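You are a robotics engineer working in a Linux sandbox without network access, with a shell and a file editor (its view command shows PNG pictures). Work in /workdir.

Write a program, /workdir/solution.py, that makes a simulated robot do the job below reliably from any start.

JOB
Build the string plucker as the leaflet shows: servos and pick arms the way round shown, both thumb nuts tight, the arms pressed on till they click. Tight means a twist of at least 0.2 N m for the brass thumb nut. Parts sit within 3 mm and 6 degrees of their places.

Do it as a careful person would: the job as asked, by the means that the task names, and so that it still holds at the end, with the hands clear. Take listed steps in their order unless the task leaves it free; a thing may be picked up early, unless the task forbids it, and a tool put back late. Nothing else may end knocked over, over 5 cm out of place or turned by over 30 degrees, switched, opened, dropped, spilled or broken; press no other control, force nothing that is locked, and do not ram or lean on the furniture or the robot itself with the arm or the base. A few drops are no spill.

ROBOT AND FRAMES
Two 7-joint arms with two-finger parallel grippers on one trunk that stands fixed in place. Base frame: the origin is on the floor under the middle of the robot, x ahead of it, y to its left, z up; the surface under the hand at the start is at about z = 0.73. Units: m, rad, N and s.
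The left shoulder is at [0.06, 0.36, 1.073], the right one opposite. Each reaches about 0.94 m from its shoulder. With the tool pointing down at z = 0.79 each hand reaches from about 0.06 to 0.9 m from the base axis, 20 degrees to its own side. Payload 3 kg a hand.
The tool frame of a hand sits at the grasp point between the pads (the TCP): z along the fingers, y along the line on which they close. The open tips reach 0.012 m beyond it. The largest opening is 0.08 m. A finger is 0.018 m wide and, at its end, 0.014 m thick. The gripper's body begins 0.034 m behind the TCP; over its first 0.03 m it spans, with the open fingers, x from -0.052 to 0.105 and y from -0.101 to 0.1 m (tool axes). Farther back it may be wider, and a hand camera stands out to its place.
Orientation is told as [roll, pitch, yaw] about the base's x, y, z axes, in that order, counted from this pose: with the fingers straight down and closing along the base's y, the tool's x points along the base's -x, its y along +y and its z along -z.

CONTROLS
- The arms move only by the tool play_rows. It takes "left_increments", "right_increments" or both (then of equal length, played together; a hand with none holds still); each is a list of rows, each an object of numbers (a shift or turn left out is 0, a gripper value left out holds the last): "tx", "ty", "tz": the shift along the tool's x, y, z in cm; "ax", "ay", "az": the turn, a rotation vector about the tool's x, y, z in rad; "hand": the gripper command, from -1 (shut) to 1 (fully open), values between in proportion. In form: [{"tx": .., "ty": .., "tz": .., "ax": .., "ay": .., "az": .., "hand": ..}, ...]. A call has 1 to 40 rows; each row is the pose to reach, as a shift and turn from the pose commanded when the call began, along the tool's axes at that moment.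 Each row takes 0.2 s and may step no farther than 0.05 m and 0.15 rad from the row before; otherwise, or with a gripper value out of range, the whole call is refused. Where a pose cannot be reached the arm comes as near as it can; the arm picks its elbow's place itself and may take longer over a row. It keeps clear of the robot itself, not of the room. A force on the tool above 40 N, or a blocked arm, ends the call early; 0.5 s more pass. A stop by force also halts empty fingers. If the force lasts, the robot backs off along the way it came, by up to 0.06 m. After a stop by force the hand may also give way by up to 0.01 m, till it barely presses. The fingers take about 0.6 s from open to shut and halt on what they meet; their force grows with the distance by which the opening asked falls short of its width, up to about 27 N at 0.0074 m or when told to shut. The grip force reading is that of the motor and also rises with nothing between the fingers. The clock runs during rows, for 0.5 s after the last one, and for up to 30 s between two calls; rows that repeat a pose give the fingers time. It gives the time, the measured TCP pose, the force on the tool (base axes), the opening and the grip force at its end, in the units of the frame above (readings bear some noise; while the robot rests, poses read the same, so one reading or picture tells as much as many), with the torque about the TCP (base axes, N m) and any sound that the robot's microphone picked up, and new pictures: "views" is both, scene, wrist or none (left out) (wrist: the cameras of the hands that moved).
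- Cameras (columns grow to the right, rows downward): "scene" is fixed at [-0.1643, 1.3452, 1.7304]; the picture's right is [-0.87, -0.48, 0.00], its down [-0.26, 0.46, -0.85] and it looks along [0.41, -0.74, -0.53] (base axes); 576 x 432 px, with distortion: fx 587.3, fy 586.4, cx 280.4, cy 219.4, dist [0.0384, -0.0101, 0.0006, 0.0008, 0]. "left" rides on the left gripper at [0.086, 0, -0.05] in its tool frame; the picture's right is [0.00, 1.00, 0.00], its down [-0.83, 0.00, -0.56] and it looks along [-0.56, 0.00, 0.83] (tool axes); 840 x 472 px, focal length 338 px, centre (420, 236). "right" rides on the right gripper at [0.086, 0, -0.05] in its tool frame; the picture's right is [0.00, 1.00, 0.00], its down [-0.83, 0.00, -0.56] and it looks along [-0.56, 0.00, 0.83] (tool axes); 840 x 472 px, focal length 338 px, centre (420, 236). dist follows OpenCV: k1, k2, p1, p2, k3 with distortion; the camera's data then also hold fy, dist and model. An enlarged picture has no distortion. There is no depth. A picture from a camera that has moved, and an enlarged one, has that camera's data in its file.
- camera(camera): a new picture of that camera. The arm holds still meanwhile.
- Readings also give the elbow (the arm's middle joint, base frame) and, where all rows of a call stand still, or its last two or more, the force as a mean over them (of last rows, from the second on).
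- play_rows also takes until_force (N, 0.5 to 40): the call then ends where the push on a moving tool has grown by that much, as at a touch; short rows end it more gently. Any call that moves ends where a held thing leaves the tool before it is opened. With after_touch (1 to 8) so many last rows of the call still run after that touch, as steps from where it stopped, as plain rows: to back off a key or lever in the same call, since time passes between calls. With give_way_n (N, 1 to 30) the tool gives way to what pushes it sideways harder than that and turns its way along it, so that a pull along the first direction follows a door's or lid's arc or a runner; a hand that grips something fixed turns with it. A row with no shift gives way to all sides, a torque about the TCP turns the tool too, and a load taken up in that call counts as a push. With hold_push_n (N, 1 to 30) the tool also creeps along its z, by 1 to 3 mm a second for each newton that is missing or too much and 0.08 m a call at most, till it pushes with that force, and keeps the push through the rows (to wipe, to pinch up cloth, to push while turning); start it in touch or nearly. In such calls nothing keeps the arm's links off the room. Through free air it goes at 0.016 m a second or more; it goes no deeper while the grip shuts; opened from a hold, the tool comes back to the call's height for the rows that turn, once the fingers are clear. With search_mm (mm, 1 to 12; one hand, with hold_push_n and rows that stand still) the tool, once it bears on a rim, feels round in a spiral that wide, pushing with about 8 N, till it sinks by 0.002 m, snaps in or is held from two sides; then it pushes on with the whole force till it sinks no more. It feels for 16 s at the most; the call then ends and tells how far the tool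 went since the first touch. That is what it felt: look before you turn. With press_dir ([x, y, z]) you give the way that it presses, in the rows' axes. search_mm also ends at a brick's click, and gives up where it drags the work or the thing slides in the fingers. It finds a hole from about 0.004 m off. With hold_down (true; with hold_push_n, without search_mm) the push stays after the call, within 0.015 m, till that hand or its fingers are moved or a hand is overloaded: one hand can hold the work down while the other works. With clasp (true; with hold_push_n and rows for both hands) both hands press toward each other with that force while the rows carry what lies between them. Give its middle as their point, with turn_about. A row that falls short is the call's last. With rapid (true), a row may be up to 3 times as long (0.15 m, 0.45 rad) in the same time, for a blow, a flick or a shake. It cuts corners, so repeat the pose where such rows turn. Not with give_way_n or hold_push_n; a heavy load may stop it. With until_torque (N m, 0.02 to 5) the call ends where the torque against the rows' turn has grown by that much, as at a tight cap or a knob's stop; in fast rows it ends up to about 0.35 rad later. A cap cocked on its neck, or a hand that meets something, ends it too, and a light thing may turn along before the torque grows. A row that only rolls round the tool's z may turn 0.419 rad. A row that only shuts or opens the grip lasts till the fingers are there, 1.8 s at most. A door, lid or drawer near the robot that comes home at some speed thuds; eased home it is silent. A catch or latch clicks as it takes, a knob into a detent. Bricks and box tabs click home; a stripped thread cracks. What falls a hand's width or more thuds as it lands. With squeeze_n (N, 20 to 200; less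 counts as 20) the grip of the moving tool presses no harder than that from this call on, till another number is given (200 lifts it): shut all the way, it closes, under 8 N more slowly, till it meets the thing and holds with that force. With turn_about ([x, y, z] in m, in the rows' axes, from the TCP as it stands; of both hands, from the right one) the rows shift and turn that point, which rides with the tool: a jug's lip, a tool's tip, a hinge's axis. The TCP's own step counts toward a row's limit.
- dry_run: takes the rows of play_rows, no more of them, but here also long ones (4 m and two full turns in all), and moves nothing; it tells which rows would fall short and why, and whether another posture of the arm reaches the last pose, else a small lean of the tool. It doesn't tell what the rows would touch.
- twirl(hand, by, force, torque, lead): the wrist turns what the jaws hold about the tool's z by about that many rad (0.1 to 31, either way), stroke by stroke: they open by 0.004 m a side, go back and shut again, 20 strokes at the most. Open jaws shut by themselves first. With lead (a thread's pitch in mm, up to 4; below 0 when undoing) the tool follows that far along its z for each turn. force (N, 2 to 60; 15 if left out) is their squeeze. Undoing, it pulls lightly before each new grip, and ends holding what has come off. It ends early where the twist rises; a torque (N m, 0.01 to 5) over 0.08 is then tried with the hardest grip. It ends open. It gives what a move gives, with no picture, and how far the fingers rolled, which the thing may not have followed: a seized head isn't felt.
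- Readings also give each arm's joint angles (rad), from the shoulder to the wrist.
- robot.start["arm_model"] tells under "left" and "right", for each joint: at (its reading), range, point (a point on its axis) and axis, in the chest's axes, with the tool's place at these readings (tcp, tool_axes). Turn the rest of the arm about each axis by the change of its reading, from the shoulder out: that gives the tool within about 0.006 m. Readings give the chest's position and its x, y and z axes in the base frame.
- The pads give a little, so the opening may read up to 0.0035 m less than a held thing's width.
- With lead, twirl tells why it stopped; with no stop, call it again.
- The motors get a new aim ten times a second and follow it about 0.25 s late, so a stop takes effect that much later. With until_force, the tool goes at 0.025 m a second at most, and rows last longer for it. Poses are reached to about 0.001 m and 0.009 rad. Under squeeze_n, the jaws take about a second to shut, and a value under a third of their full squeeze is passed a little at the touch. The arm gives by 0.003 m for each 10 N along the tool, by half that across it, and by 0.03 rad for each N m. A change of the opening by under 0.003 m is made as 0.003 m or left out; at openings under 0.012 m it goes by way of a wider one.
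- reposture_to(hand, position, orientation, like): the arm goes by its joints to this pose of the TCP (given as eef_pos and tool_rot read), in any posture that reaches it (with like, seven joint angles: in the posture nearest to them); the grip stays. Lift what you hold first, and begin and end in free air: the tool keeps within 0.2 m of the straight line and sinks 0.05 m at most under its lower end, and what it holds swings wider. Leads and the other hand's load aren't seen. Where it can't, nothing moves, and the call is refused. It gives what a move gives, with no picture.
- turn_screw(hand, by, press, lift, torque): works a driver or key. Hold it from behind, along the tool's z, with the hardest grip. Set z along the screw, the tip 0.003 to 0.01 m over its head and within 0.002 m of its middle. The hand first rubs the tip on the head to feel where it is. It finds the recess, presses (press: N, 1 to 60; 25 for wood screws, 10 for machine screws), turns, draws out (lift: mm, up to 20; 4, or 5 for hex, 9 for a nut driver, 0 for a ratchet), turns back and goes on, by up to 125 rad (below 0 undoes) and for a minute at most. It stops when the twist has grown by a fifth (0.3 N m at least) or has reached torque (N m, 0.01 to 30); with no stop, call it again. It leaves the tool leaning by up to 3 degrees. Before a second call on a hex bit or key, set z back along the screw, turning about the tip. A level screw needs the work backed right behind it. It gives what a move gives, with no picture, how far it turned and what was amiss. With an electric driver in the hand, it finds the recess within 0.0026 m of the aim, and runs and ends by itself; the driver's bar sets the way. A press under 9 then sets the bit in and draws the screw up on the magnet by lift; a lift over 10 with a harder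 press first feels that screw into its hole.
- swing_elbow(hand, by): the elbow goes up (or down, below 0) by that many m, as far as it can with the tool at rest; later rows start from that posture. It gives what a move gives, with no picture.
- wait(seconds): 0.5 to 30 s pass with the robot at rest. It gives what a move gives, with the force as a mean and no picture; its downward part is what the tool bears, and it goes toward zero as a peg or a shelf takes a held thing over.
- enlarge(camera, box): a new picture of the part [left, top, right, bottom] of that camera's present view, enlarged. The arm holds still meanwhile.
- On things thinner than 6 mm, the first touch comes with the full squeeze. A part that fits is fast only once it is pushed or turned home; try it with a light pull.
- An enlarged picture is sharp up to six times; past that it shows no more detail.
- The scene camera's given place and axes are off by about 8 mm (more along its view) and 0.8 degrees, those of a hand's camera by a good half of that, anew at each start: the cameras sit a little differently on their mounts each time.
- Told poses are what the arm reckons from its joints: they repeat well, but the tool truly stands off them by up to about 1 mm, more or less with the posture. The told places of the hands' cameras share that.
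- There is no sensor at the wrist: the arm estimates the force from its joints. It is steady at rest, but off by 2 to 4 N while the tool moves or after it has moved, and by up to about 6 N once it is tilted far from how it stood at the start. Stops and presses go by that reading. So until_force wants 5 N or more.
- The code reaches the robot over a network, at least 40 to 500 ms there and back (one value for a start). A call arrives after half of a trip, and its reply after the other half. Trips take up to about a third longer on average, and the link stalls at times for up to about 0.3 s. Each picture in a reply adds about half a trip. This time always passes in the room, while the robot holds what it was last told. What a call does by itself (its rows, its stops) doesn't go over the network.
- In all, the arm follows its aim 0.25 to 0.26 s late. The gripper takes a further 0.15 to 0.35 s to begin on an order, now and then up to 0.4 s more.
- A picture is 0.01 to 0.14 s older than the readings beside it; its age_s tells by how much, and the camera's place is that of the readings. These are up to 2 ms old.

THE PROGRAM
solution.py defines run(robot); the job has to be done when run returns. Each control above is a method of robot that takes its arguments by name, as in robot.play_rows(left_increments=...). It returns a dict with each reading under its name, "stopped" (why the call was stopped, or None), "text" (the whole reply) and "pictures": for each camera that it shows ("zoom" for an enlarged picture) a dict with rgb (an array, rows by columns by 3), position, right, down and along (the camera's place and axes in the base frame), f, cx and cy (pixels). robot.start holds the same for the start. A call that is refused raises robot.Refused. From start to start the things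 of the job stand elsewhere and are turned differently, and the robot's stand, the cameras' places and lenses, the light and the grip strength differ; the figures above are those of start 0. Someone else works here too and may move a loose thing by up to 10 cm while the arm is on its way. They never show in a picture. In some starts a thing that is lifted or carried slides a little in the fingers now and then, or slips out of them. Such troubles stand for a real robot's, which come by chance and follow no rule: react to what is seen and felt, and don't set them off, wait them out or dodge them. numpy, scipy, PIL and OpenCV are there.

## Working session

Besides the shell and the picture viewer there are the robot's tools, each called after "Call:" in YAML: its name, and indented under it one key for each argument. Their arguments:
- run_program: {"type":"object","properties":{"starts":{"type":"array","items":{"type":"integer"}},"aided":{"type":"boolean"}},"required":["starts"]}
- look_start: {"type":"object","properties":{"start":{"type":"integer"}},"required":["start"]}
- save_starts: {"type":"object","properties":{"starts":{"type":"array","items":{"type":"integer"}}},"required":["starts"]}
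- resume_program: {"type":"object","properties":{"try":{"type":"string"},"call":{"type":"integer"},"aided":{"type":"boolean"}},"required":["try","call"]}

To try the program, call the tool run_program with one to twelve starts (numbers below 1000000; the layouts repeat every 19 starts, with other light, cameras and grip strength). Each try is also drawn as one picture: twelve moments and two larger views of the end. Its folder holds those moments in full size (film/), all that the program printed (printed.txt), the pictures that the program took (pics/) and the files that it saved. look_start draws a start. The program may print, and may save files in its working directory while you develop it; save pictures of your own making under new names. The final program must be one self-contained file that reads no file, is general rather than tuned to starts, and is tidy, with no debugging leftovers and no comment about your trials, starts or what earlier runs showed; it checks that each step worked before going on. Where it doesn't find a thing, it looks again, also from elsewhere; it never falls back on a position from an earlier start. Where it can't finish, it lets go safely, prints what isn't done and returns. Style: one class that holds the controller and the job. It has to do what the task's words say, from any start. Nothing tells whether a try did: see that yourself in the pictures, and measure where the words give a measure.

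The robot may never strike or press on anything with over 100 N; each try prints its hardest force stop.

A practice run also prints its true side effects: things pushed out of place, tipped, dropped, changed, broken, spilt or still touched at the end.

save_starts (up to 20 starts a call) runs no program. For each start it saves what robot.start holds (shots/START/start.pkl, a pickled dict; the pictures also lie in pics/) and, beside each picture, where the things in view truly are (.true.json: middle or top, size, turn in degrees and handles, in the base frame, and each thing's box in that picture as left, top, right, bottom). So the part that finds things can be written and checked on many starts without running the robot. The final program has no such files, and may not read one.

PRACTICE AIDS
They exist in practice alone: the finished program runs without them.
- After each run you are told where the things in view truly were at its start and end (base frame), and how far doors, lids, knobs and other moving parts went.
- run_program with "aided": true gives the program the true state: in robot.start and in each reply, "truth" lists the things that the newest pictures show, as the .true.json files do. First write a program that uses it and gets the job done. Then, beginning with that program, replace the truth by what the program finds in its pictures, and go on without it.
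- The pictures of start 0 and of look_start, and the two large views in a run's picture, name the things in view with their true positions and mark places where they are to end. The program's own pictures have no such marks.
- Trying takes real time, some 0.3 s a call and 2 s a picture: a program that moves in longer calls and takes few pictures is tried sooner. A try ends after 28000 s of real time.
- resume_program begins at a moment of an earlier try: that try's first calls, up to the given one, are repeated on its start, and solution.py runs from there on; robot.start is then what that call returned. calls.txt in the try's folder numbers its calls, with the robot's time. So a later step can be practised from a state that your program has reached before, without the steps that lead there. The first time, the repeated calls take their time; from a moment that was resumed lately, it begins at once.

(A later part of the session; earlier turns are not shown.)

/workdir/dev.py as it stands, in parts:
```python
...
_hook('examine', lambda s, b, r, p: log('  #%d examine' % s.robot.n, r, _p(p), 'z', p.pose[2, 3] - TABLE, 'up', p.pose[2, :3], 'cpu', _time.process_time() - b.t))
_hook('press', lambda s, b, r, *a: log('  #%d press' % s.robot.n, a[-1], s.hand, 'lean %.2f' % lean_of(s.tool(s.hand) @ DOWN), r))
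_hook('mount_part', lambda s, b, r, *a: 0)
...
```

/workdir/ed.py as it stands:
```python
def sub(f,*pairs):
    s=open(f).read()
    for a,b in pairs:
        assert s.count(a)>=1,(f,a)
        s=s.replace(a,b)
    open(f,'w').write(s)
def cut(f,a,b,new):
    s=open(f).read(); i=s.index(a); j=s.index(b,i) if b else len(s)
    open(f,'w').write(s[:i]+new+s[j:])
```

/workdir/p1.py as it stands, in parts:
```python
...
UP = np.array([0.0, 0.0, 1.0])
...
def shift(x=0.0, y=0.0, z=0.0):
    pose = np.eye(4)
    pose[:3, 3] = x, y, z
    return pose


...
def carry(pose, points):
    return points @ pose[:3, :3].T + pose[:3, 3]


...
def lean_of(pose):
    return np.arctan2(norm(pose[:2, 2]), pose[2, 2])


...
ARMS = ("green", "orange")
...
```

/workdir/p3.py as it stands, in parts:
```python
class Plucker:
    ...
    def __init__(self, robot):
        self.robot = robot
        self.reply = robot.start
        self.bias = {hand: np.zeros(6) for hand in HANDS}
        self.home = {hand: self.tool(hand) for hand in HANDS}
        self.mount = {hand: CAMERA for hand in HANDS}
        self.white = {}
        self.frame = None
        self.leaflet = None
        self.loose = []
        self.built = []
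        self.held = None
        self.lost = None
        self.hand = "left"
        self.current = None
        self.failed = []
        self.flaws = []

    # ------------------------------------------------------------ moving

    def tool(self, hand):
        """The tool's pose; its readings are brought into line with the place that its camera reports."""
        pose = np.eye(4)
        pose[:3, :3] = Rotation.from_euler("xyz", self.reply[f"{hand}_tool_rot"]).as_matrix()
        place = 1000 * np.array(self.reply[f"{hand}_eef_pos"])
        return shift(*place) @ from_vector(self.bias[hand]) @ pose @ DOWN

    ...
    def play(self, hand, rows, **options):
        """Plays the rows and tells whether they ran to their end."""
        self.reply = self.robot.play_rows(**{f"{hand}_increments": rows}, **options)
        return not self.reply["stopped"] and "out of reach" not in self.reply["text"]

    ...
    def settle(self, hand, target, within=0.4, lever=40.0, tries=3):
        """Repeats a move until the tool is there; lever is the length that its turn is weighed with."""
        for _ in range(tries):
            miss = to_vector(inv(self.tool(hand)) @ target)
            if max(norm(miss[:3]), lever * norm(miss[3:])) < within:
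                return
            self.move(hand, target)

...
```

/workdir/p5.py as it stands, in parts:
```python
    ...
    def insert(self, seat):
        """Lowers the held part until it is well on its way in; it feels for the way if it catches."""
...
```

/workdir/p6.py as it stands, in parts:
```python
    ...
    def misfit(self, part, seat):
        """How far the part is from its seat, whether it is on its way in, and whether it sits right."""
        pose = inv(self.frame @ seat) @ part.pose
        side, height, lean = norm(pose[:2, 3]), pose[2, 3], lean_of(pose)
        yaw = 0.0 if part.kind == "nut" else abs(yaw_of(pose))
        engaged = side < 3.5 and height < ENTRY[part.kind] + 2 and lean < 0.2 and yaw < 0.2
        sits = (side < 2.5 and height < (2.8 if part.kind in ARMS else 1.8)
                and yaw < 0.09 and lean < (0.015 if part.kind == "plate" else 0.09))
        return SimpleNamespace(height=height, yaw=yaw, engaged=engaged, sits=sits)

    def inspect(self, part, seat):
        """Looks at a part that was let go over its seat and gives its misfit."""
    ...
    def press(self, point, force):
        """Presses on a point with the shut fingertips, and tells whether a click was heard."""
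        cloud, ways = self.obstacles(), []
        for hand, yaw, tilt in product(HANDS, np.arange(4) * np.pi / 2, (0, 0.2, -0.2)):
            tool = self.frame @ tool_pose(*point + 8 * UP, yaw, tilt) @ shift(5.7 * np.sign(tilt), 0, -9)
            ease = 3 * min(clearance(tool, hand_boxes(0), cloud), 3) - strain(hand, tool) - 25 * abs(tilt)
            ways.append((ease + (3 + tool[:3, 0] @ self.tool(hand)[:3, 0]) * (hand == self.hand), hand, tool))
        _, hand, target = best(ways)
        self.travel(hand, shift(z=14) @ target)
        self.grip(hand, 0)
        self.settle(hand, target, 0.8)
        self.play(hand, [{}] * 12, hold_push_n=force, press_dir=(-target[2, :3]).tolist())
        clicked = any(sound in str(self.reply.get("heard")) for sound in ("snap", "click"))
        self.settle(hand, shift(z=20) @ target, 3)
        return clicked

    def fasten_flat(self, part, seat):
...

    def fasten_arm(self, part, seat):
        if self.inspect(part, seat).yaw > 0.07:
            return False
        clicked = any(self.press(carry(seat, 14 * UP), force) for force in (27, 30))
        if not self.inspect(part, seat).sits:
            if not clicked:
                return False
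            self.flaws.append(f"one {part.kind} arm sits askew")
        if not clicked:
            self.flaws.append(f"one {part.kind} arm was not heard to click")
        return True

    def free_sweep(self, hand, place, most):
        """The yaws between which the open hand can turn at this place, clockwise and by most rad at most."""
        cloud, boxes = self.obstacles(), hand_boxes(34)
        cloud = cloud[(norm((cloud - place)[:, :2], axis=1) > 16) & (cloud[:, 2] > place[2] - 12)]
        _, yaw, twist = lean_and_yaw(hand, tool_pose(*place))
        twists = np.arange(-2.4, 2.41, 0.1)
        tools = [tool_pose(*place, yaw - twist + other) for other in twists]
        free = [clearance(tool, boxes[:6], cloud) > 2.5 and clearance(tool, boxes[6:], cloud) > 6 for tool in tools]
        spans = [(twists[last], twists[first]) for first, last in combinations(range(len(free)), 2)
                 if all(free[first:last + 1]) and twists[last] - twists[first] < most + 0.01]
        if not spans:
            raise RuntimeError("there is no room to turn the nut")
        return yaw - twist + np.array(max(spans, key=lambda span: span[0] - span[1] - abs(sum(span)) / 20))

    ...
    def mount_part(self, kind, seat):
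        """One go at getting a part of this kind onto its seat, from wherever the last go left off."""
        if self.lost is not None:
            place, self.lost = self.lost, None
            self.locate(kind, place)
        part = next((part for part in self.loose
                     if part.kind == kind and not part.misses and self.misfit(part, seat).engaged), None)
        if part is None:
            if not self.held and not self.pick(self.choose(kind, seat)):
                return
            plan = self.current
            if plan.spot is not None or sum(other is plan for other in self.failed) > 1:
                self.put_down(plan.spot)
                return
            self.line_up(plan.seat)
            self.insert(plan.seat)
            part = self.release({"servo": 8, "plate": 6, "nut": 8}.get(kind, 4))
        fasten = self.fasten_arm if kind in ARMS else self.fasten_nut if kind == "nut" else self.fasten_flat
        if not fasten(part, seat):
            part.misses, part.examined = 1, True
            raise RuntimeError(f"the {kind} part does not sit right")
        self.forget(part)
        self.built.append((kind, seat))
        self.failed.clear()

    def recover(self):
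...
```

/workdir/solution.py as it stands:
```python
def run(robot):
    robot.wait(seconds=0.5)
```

```bash
cd /workdir && cat > /tmp/e.py <<'E'
import sys; sys.path.insert(0,'.')
from ed import *
sub('p3.py',
("""        self.failed = []
        self.flaws = []
""","""        self.failed = []
        self.clicked = False
        self.flaws = []
"""),
('''        """Plays the rows and tells whether they ran to their end."""
        self.reply = self.robot.play_rows(**{f"{hand}_increments": rows}, **options)
''','''        """Plays the rows, listening for a click, and tells whether they ran to their end."""
        self.reply = self.robot.play_rows(**{f"{hand}_increments": rows}, **options)
        self.clicked |= any(sound in str(self.reply.get("heard")) for sound in ("snap", "click"))
'''))
sub('p6.py',
('"""Presses on a point with the shut fingertips, and tells whether a click was heard."""','"""Presses on a point, given in the frame\'s axes, with the shut fingertips."""'),
('''        clicked = any(sound in str(self.reply.get("heard")) for sound in ("snap", "click"))
        self.settle(hand, shift(z=20) @ target, 3)
        return clicked
''','''        self.settle(hand, shift(z=20) @ target, 3)
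'''),
("(2.8 if part.kind in ARMS else 1.8)","(3.0 if part.kind in ARMS else 1.8)"),
("""        self.failed.clear()
""","""        self.failed, self.clicked = [], False
"""))
cut('p6.py','    def fasten_arm','    def free_sweep','''    def fasten_arm(self, part, seat):
        """Presses the arm on; one that sits wrong is given up for another go, unless it has clicked."""
        if self.inspect(part, seat).yaw > 0.07 and not self.clicked:
            return False
        for force in (27, 30):
            self.press(carry(seat, 14 * UP), force)
            if self.clicked:
                break
        if not self.inspect(part, seat).sits:
            if not self.clicked:
                return False
            self.flaws.append(f"one {part.kind} arm sits askew")
        if not self.clicked:
            self.flaws.append(f"one {part.kind} arm was not heard to click")
        return True

''')
sub('dev.py',("lean_of(s.tool(s.hand) @ DOWN), r))","lean_of(s.tool(s.hand) @ DOWN), s.clicked))"))
E
python /tmp/e.py && cat p[1-9].py > solution.py && python lint.py; wc -l solution.py; cat p1.py
```

```text
1562 lines 82369 chars
unused __init__
unused in free_spots {'self'}
1561 solution.py
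"""Builds the string plucker: six servos, the clamp plate, two thumb nuts, six pick arms.

Lengths are in mm and poses are 4 x 4 matrices in the base frame. Every thing has a model, which is
found in the hand cameras' pictures by its colours and then fitted to its edges.
"""
from contextlib import suppress
from itertools import chain, combinations, islice, product
from operator import itemgetter
from types import SimpleNamespace

import cv2
import numpy as np
from numpy.linalg import inv, norm
from scipy import ndimage
from scipy.spatial import ConvexHull, KDTree
from scipy.spatial.transform import Rotation

HANDS = {"left": 1, "right": -1}
TABLE = 730.0
UP = np.array([0.0, 0.0, 1.0])
# Hue, its leeway (both in degrees) and the least saturation.
HUES = {"red": (0, 10, 0.33), "orange": (22, 12, 0.33), "gold": (47, 13, 0.36), "green": (132, 22, 0.22),
        "blue": (217, 15, 0.28)}

# The frame's own axes: origin on the block's top amid the pockets, x toward its long end.
POCKETS = [(66.0 * i, 10.5 * i + 31.5 * j) for j in (0.5, -0.5) for i in (-1, 0, 1)]
STUDS = (-112.0, 140.0)
BLOCK = 25.0
PITCH, THREAD = 1.0, 6.5
TIGHT = 0.2
NEAR_YAWS = np.linspace(-0.6, 0.6, 31)


# ---------------------------------------------------------------- poses

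def shift(x=0.0, y=0.0, z=0.0):
    pose = np.eye(4)
    pose[:3, 3] = x, y, z
    return pose


def turn(x=0.0, y=0.0, z=0.0):
    pose = np.eye(4)
    pose[:3, :3] = cv2.Rodrigues(np.array([x, y, z], float))[0]
    return pose


def from_vector(vector):
    return shift(*vector[:3]) @ turn(*vector[3:])


def to_vector(pose):
    return np.r_[pose[:3, 3], Rotation.from_matrix(pose[:3, :3]).as_rotvec()]


def carry(pose, points):
    return points @ pose[:3, :3].T + pose[:3, 3]


def unit(vectors):
    return vectors / np.maximum(norm(vectors, axis=-1, keepdims=True), 1e-9)


def wrap(angle):
    return (angle + np.pi) % (2 * np.pi) - np.pi


def headings(count):
    return [turn(z=2 * np.pi * k / count) for k in range(count)]


def lean_of(pose):
    return np.arctan2(norm(pose[:2, 2]), pose[2, 2])


def yaw_of(pose):
    return np.arctan2(pose[1, 0], pose[0, 0])


def lies_flat(pose):
    return lean_of(pose) < 0.17 and abs(pose[2, 3] - TABLE) < 4


def best(results):
    return max(results, key=itemgetter(0))


def ranked(results):
    return sorted(results, key=itemgetter(0), reverse=True)


# ---------------------------------------------------------------- models

def oblong(x, y, length, width, z, radius=0.01):
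    angles = np.add.outer(np.arange(4), np.linspace(0, 1, 4)).ravel() * np.pi / 2
    corners = np.repeat([(1, 1), (-1, 1), (-1, -1), (1, -1)], 4, axis=0) * [length / 2 - radius, width / 2 - radius]
    return np.c_[corners + radius * np.c_[np.cos(angles), np.sin(angles)] + [x, y], np.full(16, z)]


def circle(x, radius, z, sides=24):
    angles = np.arange(sides) * 2 * np.pi / sides
    return np.c_[x + radius * np.cos(angles), radius * np.sin(angles), np.full(sides, z)]


def slab(x, y, length, width, bottom, top, radius=0.01, bevel=0.0):
    steps = [(bevel, 0), (0.3 * bevel, 0.3 * bevel), (0, bevel)] if bevel else [(0, 0)]
    return np.concatenate([oblong(x, y, length - 2 * inset, width - 2 * inset, z, max(radius - inset, 0.01))
                           for inset, rise in steps for z in (bottom + rise, top - rise)])


def lathe(x, *profile, sides=24):
    return np.concatenate([circle(x, radius, z, sides) for radius, z in profile])


def faces(solid):
    return np.unique(ConvexHull(solid).equations.round(4), axis=0)


def make_model(solids, loops=(), colour=None, paints=(), holes=(), pitch=0.7):
    """Convex solids, and loops of edges on their faces; its skin is kept as coloured points, too."""
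    corners = np.concatenate(solids)
    axes = [np.linspace(low + 0.2, high - 0.2, int((high - low) / pitch) + 2)
            for low, high in zip(corners.min(0), corners.max(0))]
    grid = np.stack(np.meshgrid(*axes, [1.0], indexing="ij"), -1)[:, :, :, 0].astype(np.float32)

    def within(group):
        return np.any([(grid @ faces(solid).T.astype(np.float32) < 0).all(-1) for solid in group], axis=0)

    filled = within(solids) & ~within(holes)
    skin = filled & ~ndimage.binary_erosion(filled)
    colours = np.full(filled.shape, colour or "", "U6")
    for name, solid in paints:
        colours[within([solid])] = name
    points = grid[skin][:, :3].astype(float)
    sparse = np.concatenate([corners, points])
    sparse = sparse[np.unique((sparse / 2.5).round(), axis=0, return_index=True)[1]]
    return SimpleNamespace(solids=solids, faces=[faces(solid) for solid in solids], loops=loops, holes=holes,
                           pitch=pitch, skin=points, colours=colours[skin], cloud=sparse, middle=points.mean(0))


def frame_model():
    solids = [slab(2, 0, 188, 80, -16.1, 0, 4), slab(14, -3, 286.2, 98.1, -22, -16.1, 6)]
    for x in STUDS:
        solids += [lathe(x, (6.9, -16.1), (6.9, 2.6), sides=6), lathe(x, (3, 2.6), (3, 19.6), (2, 20.6))]
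    loops = [oblong(x, y, 32.8, 16.8, 0) for x, y in POCKETS]
    return make_model(solids, loops + [oblong(2, 0, 188, 80, 0, 4), oblong(14, -3, 286.2, 98.1, -16.1, 6)], pitch=3)


def plate_model():
    solids = [slab(2, 0, 192, 78, 0, 3.5, 4), slab(14, 0, 278, 28, 0.1, 3.4, 11)]
    solids += [slab(x, 0, 8, 48, 2, 12.8, 0.8, 0.8) for x in (-33, 33)]
    loops = [oblong(x, y, 33.6, 17.6, 3.5) for x, y in POCKETS] + [circle(x, 3.5, 3.5) for x in STUDS]
    return make_model(solids, loops, "red", holes=[slab(x, y, 33.6, 17.6, -1, 5) for x, y in POCKETS], pitch=1.6)


def servo_model():
    band, shaft = slab(0, 0, 32.25, 16.25, 7.2, 14.8, 0.8), lathe(8, (2.92, 33), (2.92, 36.2), (1.64, 38))
    solids = [slab(0, 0, 32, 16, 0, 30, 1, 1), slab(0, 0, 43, 15, 16, 18.5, 0.4), band,
              lathe(8, (6.5, 29), (6.5, 32.3), (5.8, 33)), shaft]
    loops = [oblong(-7.5, 0, 16, 10, 30.05), oblong(0, 0, 32.25, 16.25, 14.8, 0.8)]
    return make_model(solids, loops, "dark", [("blue", band), ("blue", slab(-7.5, 0, 16, 10, 29, 31)), ("gold", shaft)])


def nut_model():
    solids = [lathe(0, (8.5, 0), (8.5, 5)), lathe(0, (12.8, 5), (12.8, 14.8)), lathe(0, (3, -0.2), (3, 0))]
    return make_model(solids, [circle(0, 3, 14.8)], "gold", [("", lathe(0, (3, -1), (3, 16)))])


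def arm_model(colour):
    profile = [(7.4, 6), (8.4, 9.6), (4.9, 19.65), (1.07, 25.75)]
    blade = np.array([(22.9 + side * half, y, z) for half, z in profile for side in (-1, 1) for y in (-0.7, 0.7)])
    solids = [lathe(0, (7, 0), (7, 12.2), (6.2, 13)), slab(15.5, 0, 31, 8, 0, 6, 0.8, 0.8), blade]
    return make_model(solids, [circle(0, 6.2, 13)], colour, [("", blade)])


def leaflet_model():
    """It leans back by 30 degrees; the origin is the middle of its foot."""
    lean = turn(y=-np.pi / 3)
    panels = [oblong(73.5 + 133 * row, 135.4 * column, 133, 135.4, 0.2) for row in (0, 1) for column in (-1, 0, 1)]
    sheet = carry(lean, oblong(154, 0, 308, 423, 0))
    return make_model([np.r_[sheet, sheet + [14, 0, 0]]], [carry(lean, panel) for panel in panels], pitch=9)


def finger_model():
    """The finger on the tool's +y side when shut, a little larger than it is."""
    return make_model([slab(0, 7, 19.5, 15.5, -6.5, 12.3),
                       np.r_[oblong(0, 11, 20, 11, -5), oblong(0, 21, 23, 13, -24), oblong(0, 21, 24, 13, -40)]],
                      pitch=3)


def new_part(kind, pose, score=1.0):
    return SimpleNamespace(kind=kind, pose=pose, score=score, misses=0, examined=False)


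MODELS = {"frame": frame_model(), "plate": plate_model(), "servo": servo_model(), "nut": nut_model(),
          "green": arm_model("green"), "orange": arm_model("orange"), "leaflet": leaflet_model(),
          "finger": finger_model()}
ARMS = ("green", "orange")
# An arm may turn about its hub: by the first five of these angles in the fingers, by any of them on the shaft.
SPINS = dict.fromkeys(ARMS, sorted(np.linspace(-0.8, 0.8, 11), key=abs))
# Two sightings nearer than this to each other are of the same part.
APART = {"plate": 70, "servo": 16, "nut": 16, "green": 26, "orange": 26}
# The least score of a part that is seen from close by to lie the right way up.
SURE = {"plate": 0.7, "servo": 0.7, "nut": 0.87, "green": 0.78, "orange": 0.78}
KEY_COLOURS = {"plate": "red", "servo": "blue", "nut": "gold", "green": "green", "orange": "orange"}


# ---------------------------------------------------------------- pictures

def project(view, points):
    local = (points - view.pose[:3, 3]) @ view.pose[:3, :3]
    return local[..., :2] / np.maximum(local[..., 2:], 1.0) * view.focal + view.centre


def meet_plane(view, pixels, point, normal=UP):
    """Where the rays of these pixels meet the plane through that point."""
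    flat = (np.asarray(pixels) - view.centre) / view.focal
    rays = flat @ view.pose[:3, :2].T + view.pose[:3, 2]
    return view.pose[:3, 3] + rays * ((point - view.pose[:3, 3]) @ normal / (rays @ normal))[..., None]


def in_picture(view, points, border=4):
    pixels = project(view, points)
    return ((pixels > border) & (pixels < np.array(view.image.shape[1::-1]) - 1 - border)).all(-1)


def show_through(hole, eye, points):
    """Which of the points the eye, above the hole, sees below it."""
    low, high = hole.min(0), hole.max(0)
    rays = (points - eye) / np.minimum(points[:, 2:] - eye[2], -1e-6)
    crossings = np.array([eye + rays * (z - eye[2]) for z in (low[2], high[2])])
    return ((crossings > low) & (crossings < high))[..., :2].all((0, 2)) & (points[:, 2] < low[2])


def hidden(view, points, bodies):
    """Which of the points lie behind one of the bodies, given as (kind, pose), or behind the fingers."""
    result = np.zeros(len(points), bool)
    for kind, pose in list(bodies) + view.fingers:
        local, eye = carry(inv(pose), points), carry(inv(pose), view.pose[:3, 3])
        settled = np.any([result] + [show_through(hole, eye, local) for hole in MODELS[kind].holes], axis=0)
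        for solid, planes in zip(MODELS[kind].solids, MODELS[kind].faces):
            middle = solid.mean(0)
            near = norm(np.cross(unit(local - eye), middle - eye), axis=1) < norm(solid - middle, axis=1).max()
            near &= ~(settled | result)
            height = local[near] @ planes[:, :3].T + planes[:, 3] + 0.05
            rate = (eye - local[near]) @ planes[:, :3].T
            crossing = -height / np.where(abs(rate) < 1e-9, 1e-9, rate)
            result[near] = (np.where(rate < 0, crossing, 0).max(1, initial=0)
                            < np.where(rate >= 0, crossing, 1).min(1, initial=1))
    return result


def in_sight(view, part, bodies):
    """The share of the part that is in the picture and not behind the bodies."""
    cloud = MODELS[part.kind].cloud
    points = carry(part.pose, cloud[::1 + len(cloud) // 200])
    return (in_picture(view, points) & ~hidden(view, points, bodies)).mean()


def outline(view, bodies, step, blockers=()):
    """Points on the edges that the bodies show to this view, and the edges' directions."""
    eye, rings = view.pose[:3, 3], []
    for kind, pose in bodies:
        for solid in MODELS[kind].solids:
            corners = carry(pose, solid)
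            axis = unit(unit(corners - eye).mean(0))
            across = unit(np.cross(axis, [0.3, 0.5, 0.1]))
            local = (corners - eye) @ np.c_[across, np.cross(axis, across), axis]
            flat = (1000 * local[:, :2] / local[:, 2:]).astype(np.float32)
            rings.append(corners[cv2.convexHull(flat, returnPoints=False)[:, 0]])
        if pose[:3, 2] @ unit(eye - pose[:3, 3]) > 0.15:
            rings += [carry(pose, loop) for loop in MODELS[kind].loops]
    starts = np.concatenate(rings)
    spans = np.concatenate([np.roll(ring, -1, 0) - ring for ring in rings])
    ends = np.cumsum(norm(spans, axis=1))
    along = np.arange(step / 2, ends[-1], step)
    index = np.searchsorted(ends, along)
    directions = unit(spans[index])
    points = starts[index] + spans[index] - directions * (ends[index] - along)[:, None]
    shown = ~hidden(view, points, list(bodies) + list(blockers))
    return points[shown], directions[shown]


def edges_near(view, points, directions, reach):
    """For each point: the way across its edge, its pixel size, and the offsets and strengths of edges seen there."""
    across = unit(np.cross(directions, points - view.pose[:3, 3]))
    pixels = project(view, points)
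    along = unit(project(view, points + 0.1 * directions) - pixels)
    normal = along[:, ::-1] * [1, -1]
    gain = ((project(view, points + 0.1 * across) - pixels) * normal).sum(1) / 0.1
    normal, size = normal * np.sign(gain)[:, None], 1 / abs(gain)
    steps = np.arange(-np.ceil(reach / np.median(size)) - 3, np.ceil(reach / np.median(size)) + 3.5)
    line = pixels[:, None] + normal[:, None] * steps[:, None]
    profile = np.mean([cv2.remap(view.image, (line + side * along[:, None]).astype(np.float32), None,
                                 cv2.INTER_LINEAR, borderMode=cv2.BORDER_REPLICATE) for side in (-2, -1, 0, 1, 2)], 0)
    slope = norm(profile[:, 2:] - profile[:, :-2], axis=2)
    before, peak, after = slope[:, :-2], slope[:, 1:-1], slope[:, 2:]
    offsets = steps[2:-2] + np.clip(0.5 * (before - after) / np.minimum(before - 2 * peak + after, -1e-6), -1, 1)
    contrast = peak / np.sqrt(profile[:, 2:-2].mean(2) + 10)
    strengths = np.where((peak > before) & (peak >= after) & (contrast > 0.35), contrast**2 / (contrast**2 + 4), 0)
    return across, size, offsets * size[:, None], strengths


def fit_edges(views, edges_of, pivot, spread, reach):
    """The small motion that lays edges on those of the pictures, after the share of them that agree then.

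    edges_of(view, motion) gives the edges; spread is how far the motion may go along and about the pivot's axes.
    """
    vector, prior, score = np.zeros(6), np.diag(np.asarray(spread, float) ** -2), 0.0
    for width in np.geomspace(reach / 2, 0.15, 5):
        motion, origin, found = pivot @ from_vector(vector) @ inv(pivot), vector.copy(), []
        for view in views:
            points, directions = edges_of(view, motion)
            shown = in_picture(view, points)
            if shown.sum() >= 12:
                across, size, offsets, strengths = edges_near(view, points[shown], directions[shown], 2.5 * width)
                across, levers = across @ pivot[:3, :3], carry(inv(pivot), points[shown]) - vector[:3]
                found.append((np.c_[across, np.cross(levers, across)], size, offsets, strengths))
        if not found:
            return 0.0, np.eye(4)
        for _ in range(6):
            information, pull, agree = prior.copy(), -prior @ vector, []
            for jacobian, size, offsets, strengths in found:
                misses = offsets - (jacobian @ (vector - origin))[:, None]
                slack = np.hypot(width, 0.6 * size)
                weights = strengths * np.exp(-0.5 * (misses / slack[:, None]) ** 2)
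                mass = weights.sum(1) + 1e-9
                trust = mass / (mass + 0.08) / (0.3 * slack + 0.7 * size + 0.15) ** 2
                information += jacobian.T @ (jacobian * trust[:, None])
                pull += jacobian.T @ (trust * (weights * misses).sum(1) / mass)
                agree.append(((strengths > 0.06) & (abs(misses) < np.hypot(0.35, 0.8 * size)[:, None])).any(1))
            vector = vector + np.linalg.solve(information, pull)
        score = np.concatenate(agree).mean()
    return score, pivot @ from_vector(vector) @ inv(pivot)


def fit_bodies(views, bodies, blockers, pivot, spread, reach):
    """fit_edges for bodies that move as one; gives the score and the first body's new pose."""
    def edges_of(view, motion):
        step = max(MODELS[bodies[0][0]].pitch / 3, 3 * norm(pivot[:3, 3] - view.pose[:3, 3]) / view.focal)
        return outline(view, [(kind, motion @ pose) for kind, pose in bodies], step, blockers)

    score, motion = fit_edges(views, edges_of, pivot, spread, reach)
    return score, motion @ bodies[0][1]


def colour_map(view, name):
    """How surely each pixel has this colour, from 0 to 1."""
    if name not in view.maps:
        hue, saturation, value = cv2.split(cv2.cvtColor((view.image + 3) / view.white, cv2.COLOR_RGB2HSV))
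        if name == "dark":
            size = int(0.05 * view.focal) | 1
            ground = cv2.morphologyEx(cv2.blur(value, (4, 4))[::4, ::4], cv2.MORPH_CLOSE, np.ones((size, size)))
            ground = cv2.resize(ground, value.shape[::-1])
            view.maps[name] = np.clip((0.75 - value / ground) / 0.25, 0, 1) * (1 - colour_map(view, "blue"))
        else:
            middle, leeway, least = HUES[name]
            off = abs((hue - middle + 180) % 360 - 180)
            view.maps[name] = np.clip((leeway - off) / 5 + 0.5, 0, 1) * np.clip(1.5 * saturation / least - 1, 0, 1)
    return view.maps[name]


def match_colours(view, kind, poses, reach, normal=UP, blockers=None):
    """Slides each pose along the plane to where the model's colours fit best; gives (score, pose) for each."""
    model = MODELS[kind]
    middle = carry(poses[0], model.middle)
    axis = unit(middle - view.pose[:3, 3])
    across = unit(np.cross(view.pose[:3, 1], axis))
    cell = 1.5 * model.pitch
    half, spare = int(1.3 * norm(model.skin - model.middle, axis=1).max() / cell) + 4, int(reach / cell)
    facing = SimpleNamespace(pose=view.pose.copy(), focal=norm(middle - view.pose[:3, 3]) / cell, centre=half)
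    facing.pose[:3, :3] = np.c_[across, np.cross(axis, across), axis]
    ticks = np.arange(-spare, 2 * half + spare + 1)
    source = project(view, meet_plane(facing, np.stack(np.meshgrid(ticks, ticks), -1), middle, axis))
    names, labels = np.unique(model.colours, return_inverse=True)
    maps = {label: cv2.remap(colour_map(view, name), source.astype(np.float32), None, cv2.INTER_LINEAR)
            for label, name in enumerate(names) if name}
    results = []
    for pose in poses:
        points = carry(pose, model.skin)
        order = np.argsort(-points @ axis)
        columns, rows = np.clip(project(facing, points[order]).round().astype(int), 0, 2 * half).T
        front = np.full((2 * half + 1,) * 2, -1)
        front[rows, columns] = order
        body = front >= 0
        around = cv2.dilate(body.astype(np.float32), np.ones((7, 7)))
        if blockers is not None:
            around[body] = in_picture(view, points[front[body]], 0) & ~hidden(view, points[front[body]], blockers)
        total, weight = 0.0, 1e-9
        for label, seen in maps.items():
            patch = (body & (labels[front] == label)) * around
            area = patch.sum() + 1
            total = total + cv2.matchTemplate(seen, 1.7 * patch - 0.7 * around, cv2.TM_CCORR) / area**0.5
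            weight += area**0.5
        _, score, _, place = cv2.minMaxLoc(total / weight)
        centre = carry(pose, model.middle)
        moved = meet_plane(facing, project(facing, centre) + place - spare, centre, normal)
        results.append((score, shift(*(moved - centre)) @ pose))
    return results


def match_in_space(views, kind, poses, reach):
    """match_colours in several views at once: each pose goes to where the lines of sight to its matches cross."""
    middle, results = MODELS[kind].middle, []
    for pose, *matches in zip(poses, *(match_colours(view, kind, poses, reach) for view in views)):
        scores = np.array([max(score, 0.01) for score, _ in matches])
        points = np.array([carry(match, middle) for _, match in matches])
        rays = unit(points - [view.pose[:3, 3] for view in views])
        pulls = (1.001 * np.eye(3) - rays[:, None] * rays[:, :, None]) * scores[:, None, None] ** 2
        point = np.linalg.solve(pulls.sum(0), np.einsum("vij,vj->i", pulls, points))
        score = np.mean(scores / (1 + (norm(np.cross(rays, points - point), axis=1) / 8) ** 2))
        results.append((score, shift(*point - carry(pose, middle)) @ pose))
    return results


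def match_attitudes(views, kind, spot):
    """The few likeliest poses of a part that lies anyhow near the spot."""
    middle, steps = shift(*MODELS[kind].middle), np.array(list(product((0, -1, 1), repeat=3)))
    leans = [turn(*Rotation.align_vectors([UP], [unit(step)])[0].as_rotvec()) for step in steps[1:]]
    guesses = [shift(*spot) @ heading @ lean @ inv(middle) for heading in headings(24) for lean in leans]
    axes, found = [2] if kind == "nut" else [0, 1, 2], []
    for _, pose in ranked(match_in_space(views, kind, guesses, 105 if kind == "plate" else 35)):
        if len(found) < 8 and all((pose.T @ other)[axes, axes].min() < 0.85 for other in found):
            found.append(pose)
    for angle in (0.2, 0.1, 0.05):
        found = [best(match_in_space(views, kind, [pose @ middle @ turn(*angle * step) @ inv(middle)
                                                   for step in steps], 10))[1] for pose in found]
    return found


def blanked(view, bodies):
    """The view with the colours of these bodies taken out of its colour maps."""
    maps = {"dark": colour_map(view, "dark")}
    for name in HUES:
        keep = np.ones(view.image.shape[:2], np.float32)
        for kind, pose in bodies:
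            points = carry(pose, MODELS[kind].skin[MODELS[kind].colours == name])
            columns, rows = project(view, points[in_picture(view, points, 0)]).astype(int).T
            keep[rows, columns] = 0
        maps[name] = colour_map(view, name) * cv2.erode(keep, np.ones((int(view.focal / 50) | 1,) * 2))
    return SimpleNamespace(**{**vars(view), "maps": maps})


def colour_spots(view, kind, height):
    """The places, at that height, of the patches that have this kind's colour."""
    mask = (colour_map(view, KEY_COLOURS[kind]) > 0.5).astype(np.uint8)
    _, _, stats, centres = cv2.connectedComponentsWithStats(cv2.morphologyEx(mask, cv2.MORPH_CLOSE, np.ones((3, 3))))
    least, most = (1500, 25000) if kind == "plate" else (25, 1500)
    spots = []
    for index in 1 + np.argsort(-stats[1:, cv2.CC_STAT_AREA]):
        spot = meet_plane(view, centres[index], height * UP)
        depth = (spot - view.pose[:3, 3]) @ view.pose[:3, 2]
        area = stats[index, cv2.CC_STAT_AREA] * (depth / view.focal) ** 2
        if 0 < depth < 600 and least < area < most and all(norm(spot - other) > 14 for other in spots):
            spots.append(spot)
    return spots


def edge_maps(view):
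    """For eight directions: how clearly an edge of that direction passes near each pixel."""
    if "edges" not in view.maps:
        grey = cv2.GaussianBlur(np.sqrt(view.image.mean(2) + 10), (0, 0), 0.8)
        dx, dy = cv2.Sobel(grey, cv2.CV_32F, 1, 0), cv2.Sobel(grey, cv2.CV_32F, 0, 1)
        power = dx**2 + dy**2
        strength, angle = power / (power + 0.3 + 8 * np.median(power)), np.arctan2(dx, -dy)
        maps = np.array([cv2.dilate(strength * np.cos(angle - k * np.pi / 8) ** 16, np.ones((5, 5))) for k in range(8)])
        view.maps["edges"] = np.pad(ndimage.uniform_filter(maps, (1, 3, 3))[:, 1:-1, 1:-1], ((0, 0), (1, 1), (1, 1)))
    return view.maps["edges"]


def match_edges(view, bodies, poses, reach, step):
    """Slides the bodies over the table from each pose to where their edges fit best; (score, pose), best first."""
    ticks = np.arange(-reach, reach + 1, 5.0)
    slides = np.array(list(product(ticks, ticks, [0.0])))
    maps, results = edge_maps(view), []
    _, height, width = maps.shape
    lens = view.pose[:3, :3] @ [[view.focal, 0, 0], [0, view.focal, 0], [*view.centre + 0.5, 1]]
    for pose in poses:
        points, directions = outline(view, [(kind, pose @ place) for kind, place in bodies], step)
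        dx, dy = (project(view, points + directions) - project(view, points)).T
        layers = (np.arctan2(dy, dx) * 8 / np.pi).round().astype(np.int32) % 8
        u, v, w = np.float32((points - view.pose[:3, 3]) @ lens).T[:, :, None] + np.float32(slides @ lens).T[:, None]
        w = np.maximum(w, 1)
        rows, columns = np.clip(v / w, 0, height - 1).astype(np.int32), np.clip(u / w, 0, width - 1).astype(np.int32)
        votes = maps.take((layers[:, None] * height + rows) * width + columns).sum(0)
        results.append((votes.max() / max(len(points), 1), shift(*slides[votes.argmax()]) @ pose))
    return ranked(results)
```

```bash
cd /workdir; grep -n -i 'open(\|pickle\|truth\|debug\|start [0-9]\|trial' solution.py; md5sum solution.py
```

```text
68169d27759781a7bd582c48071e05b2  solution.py
```

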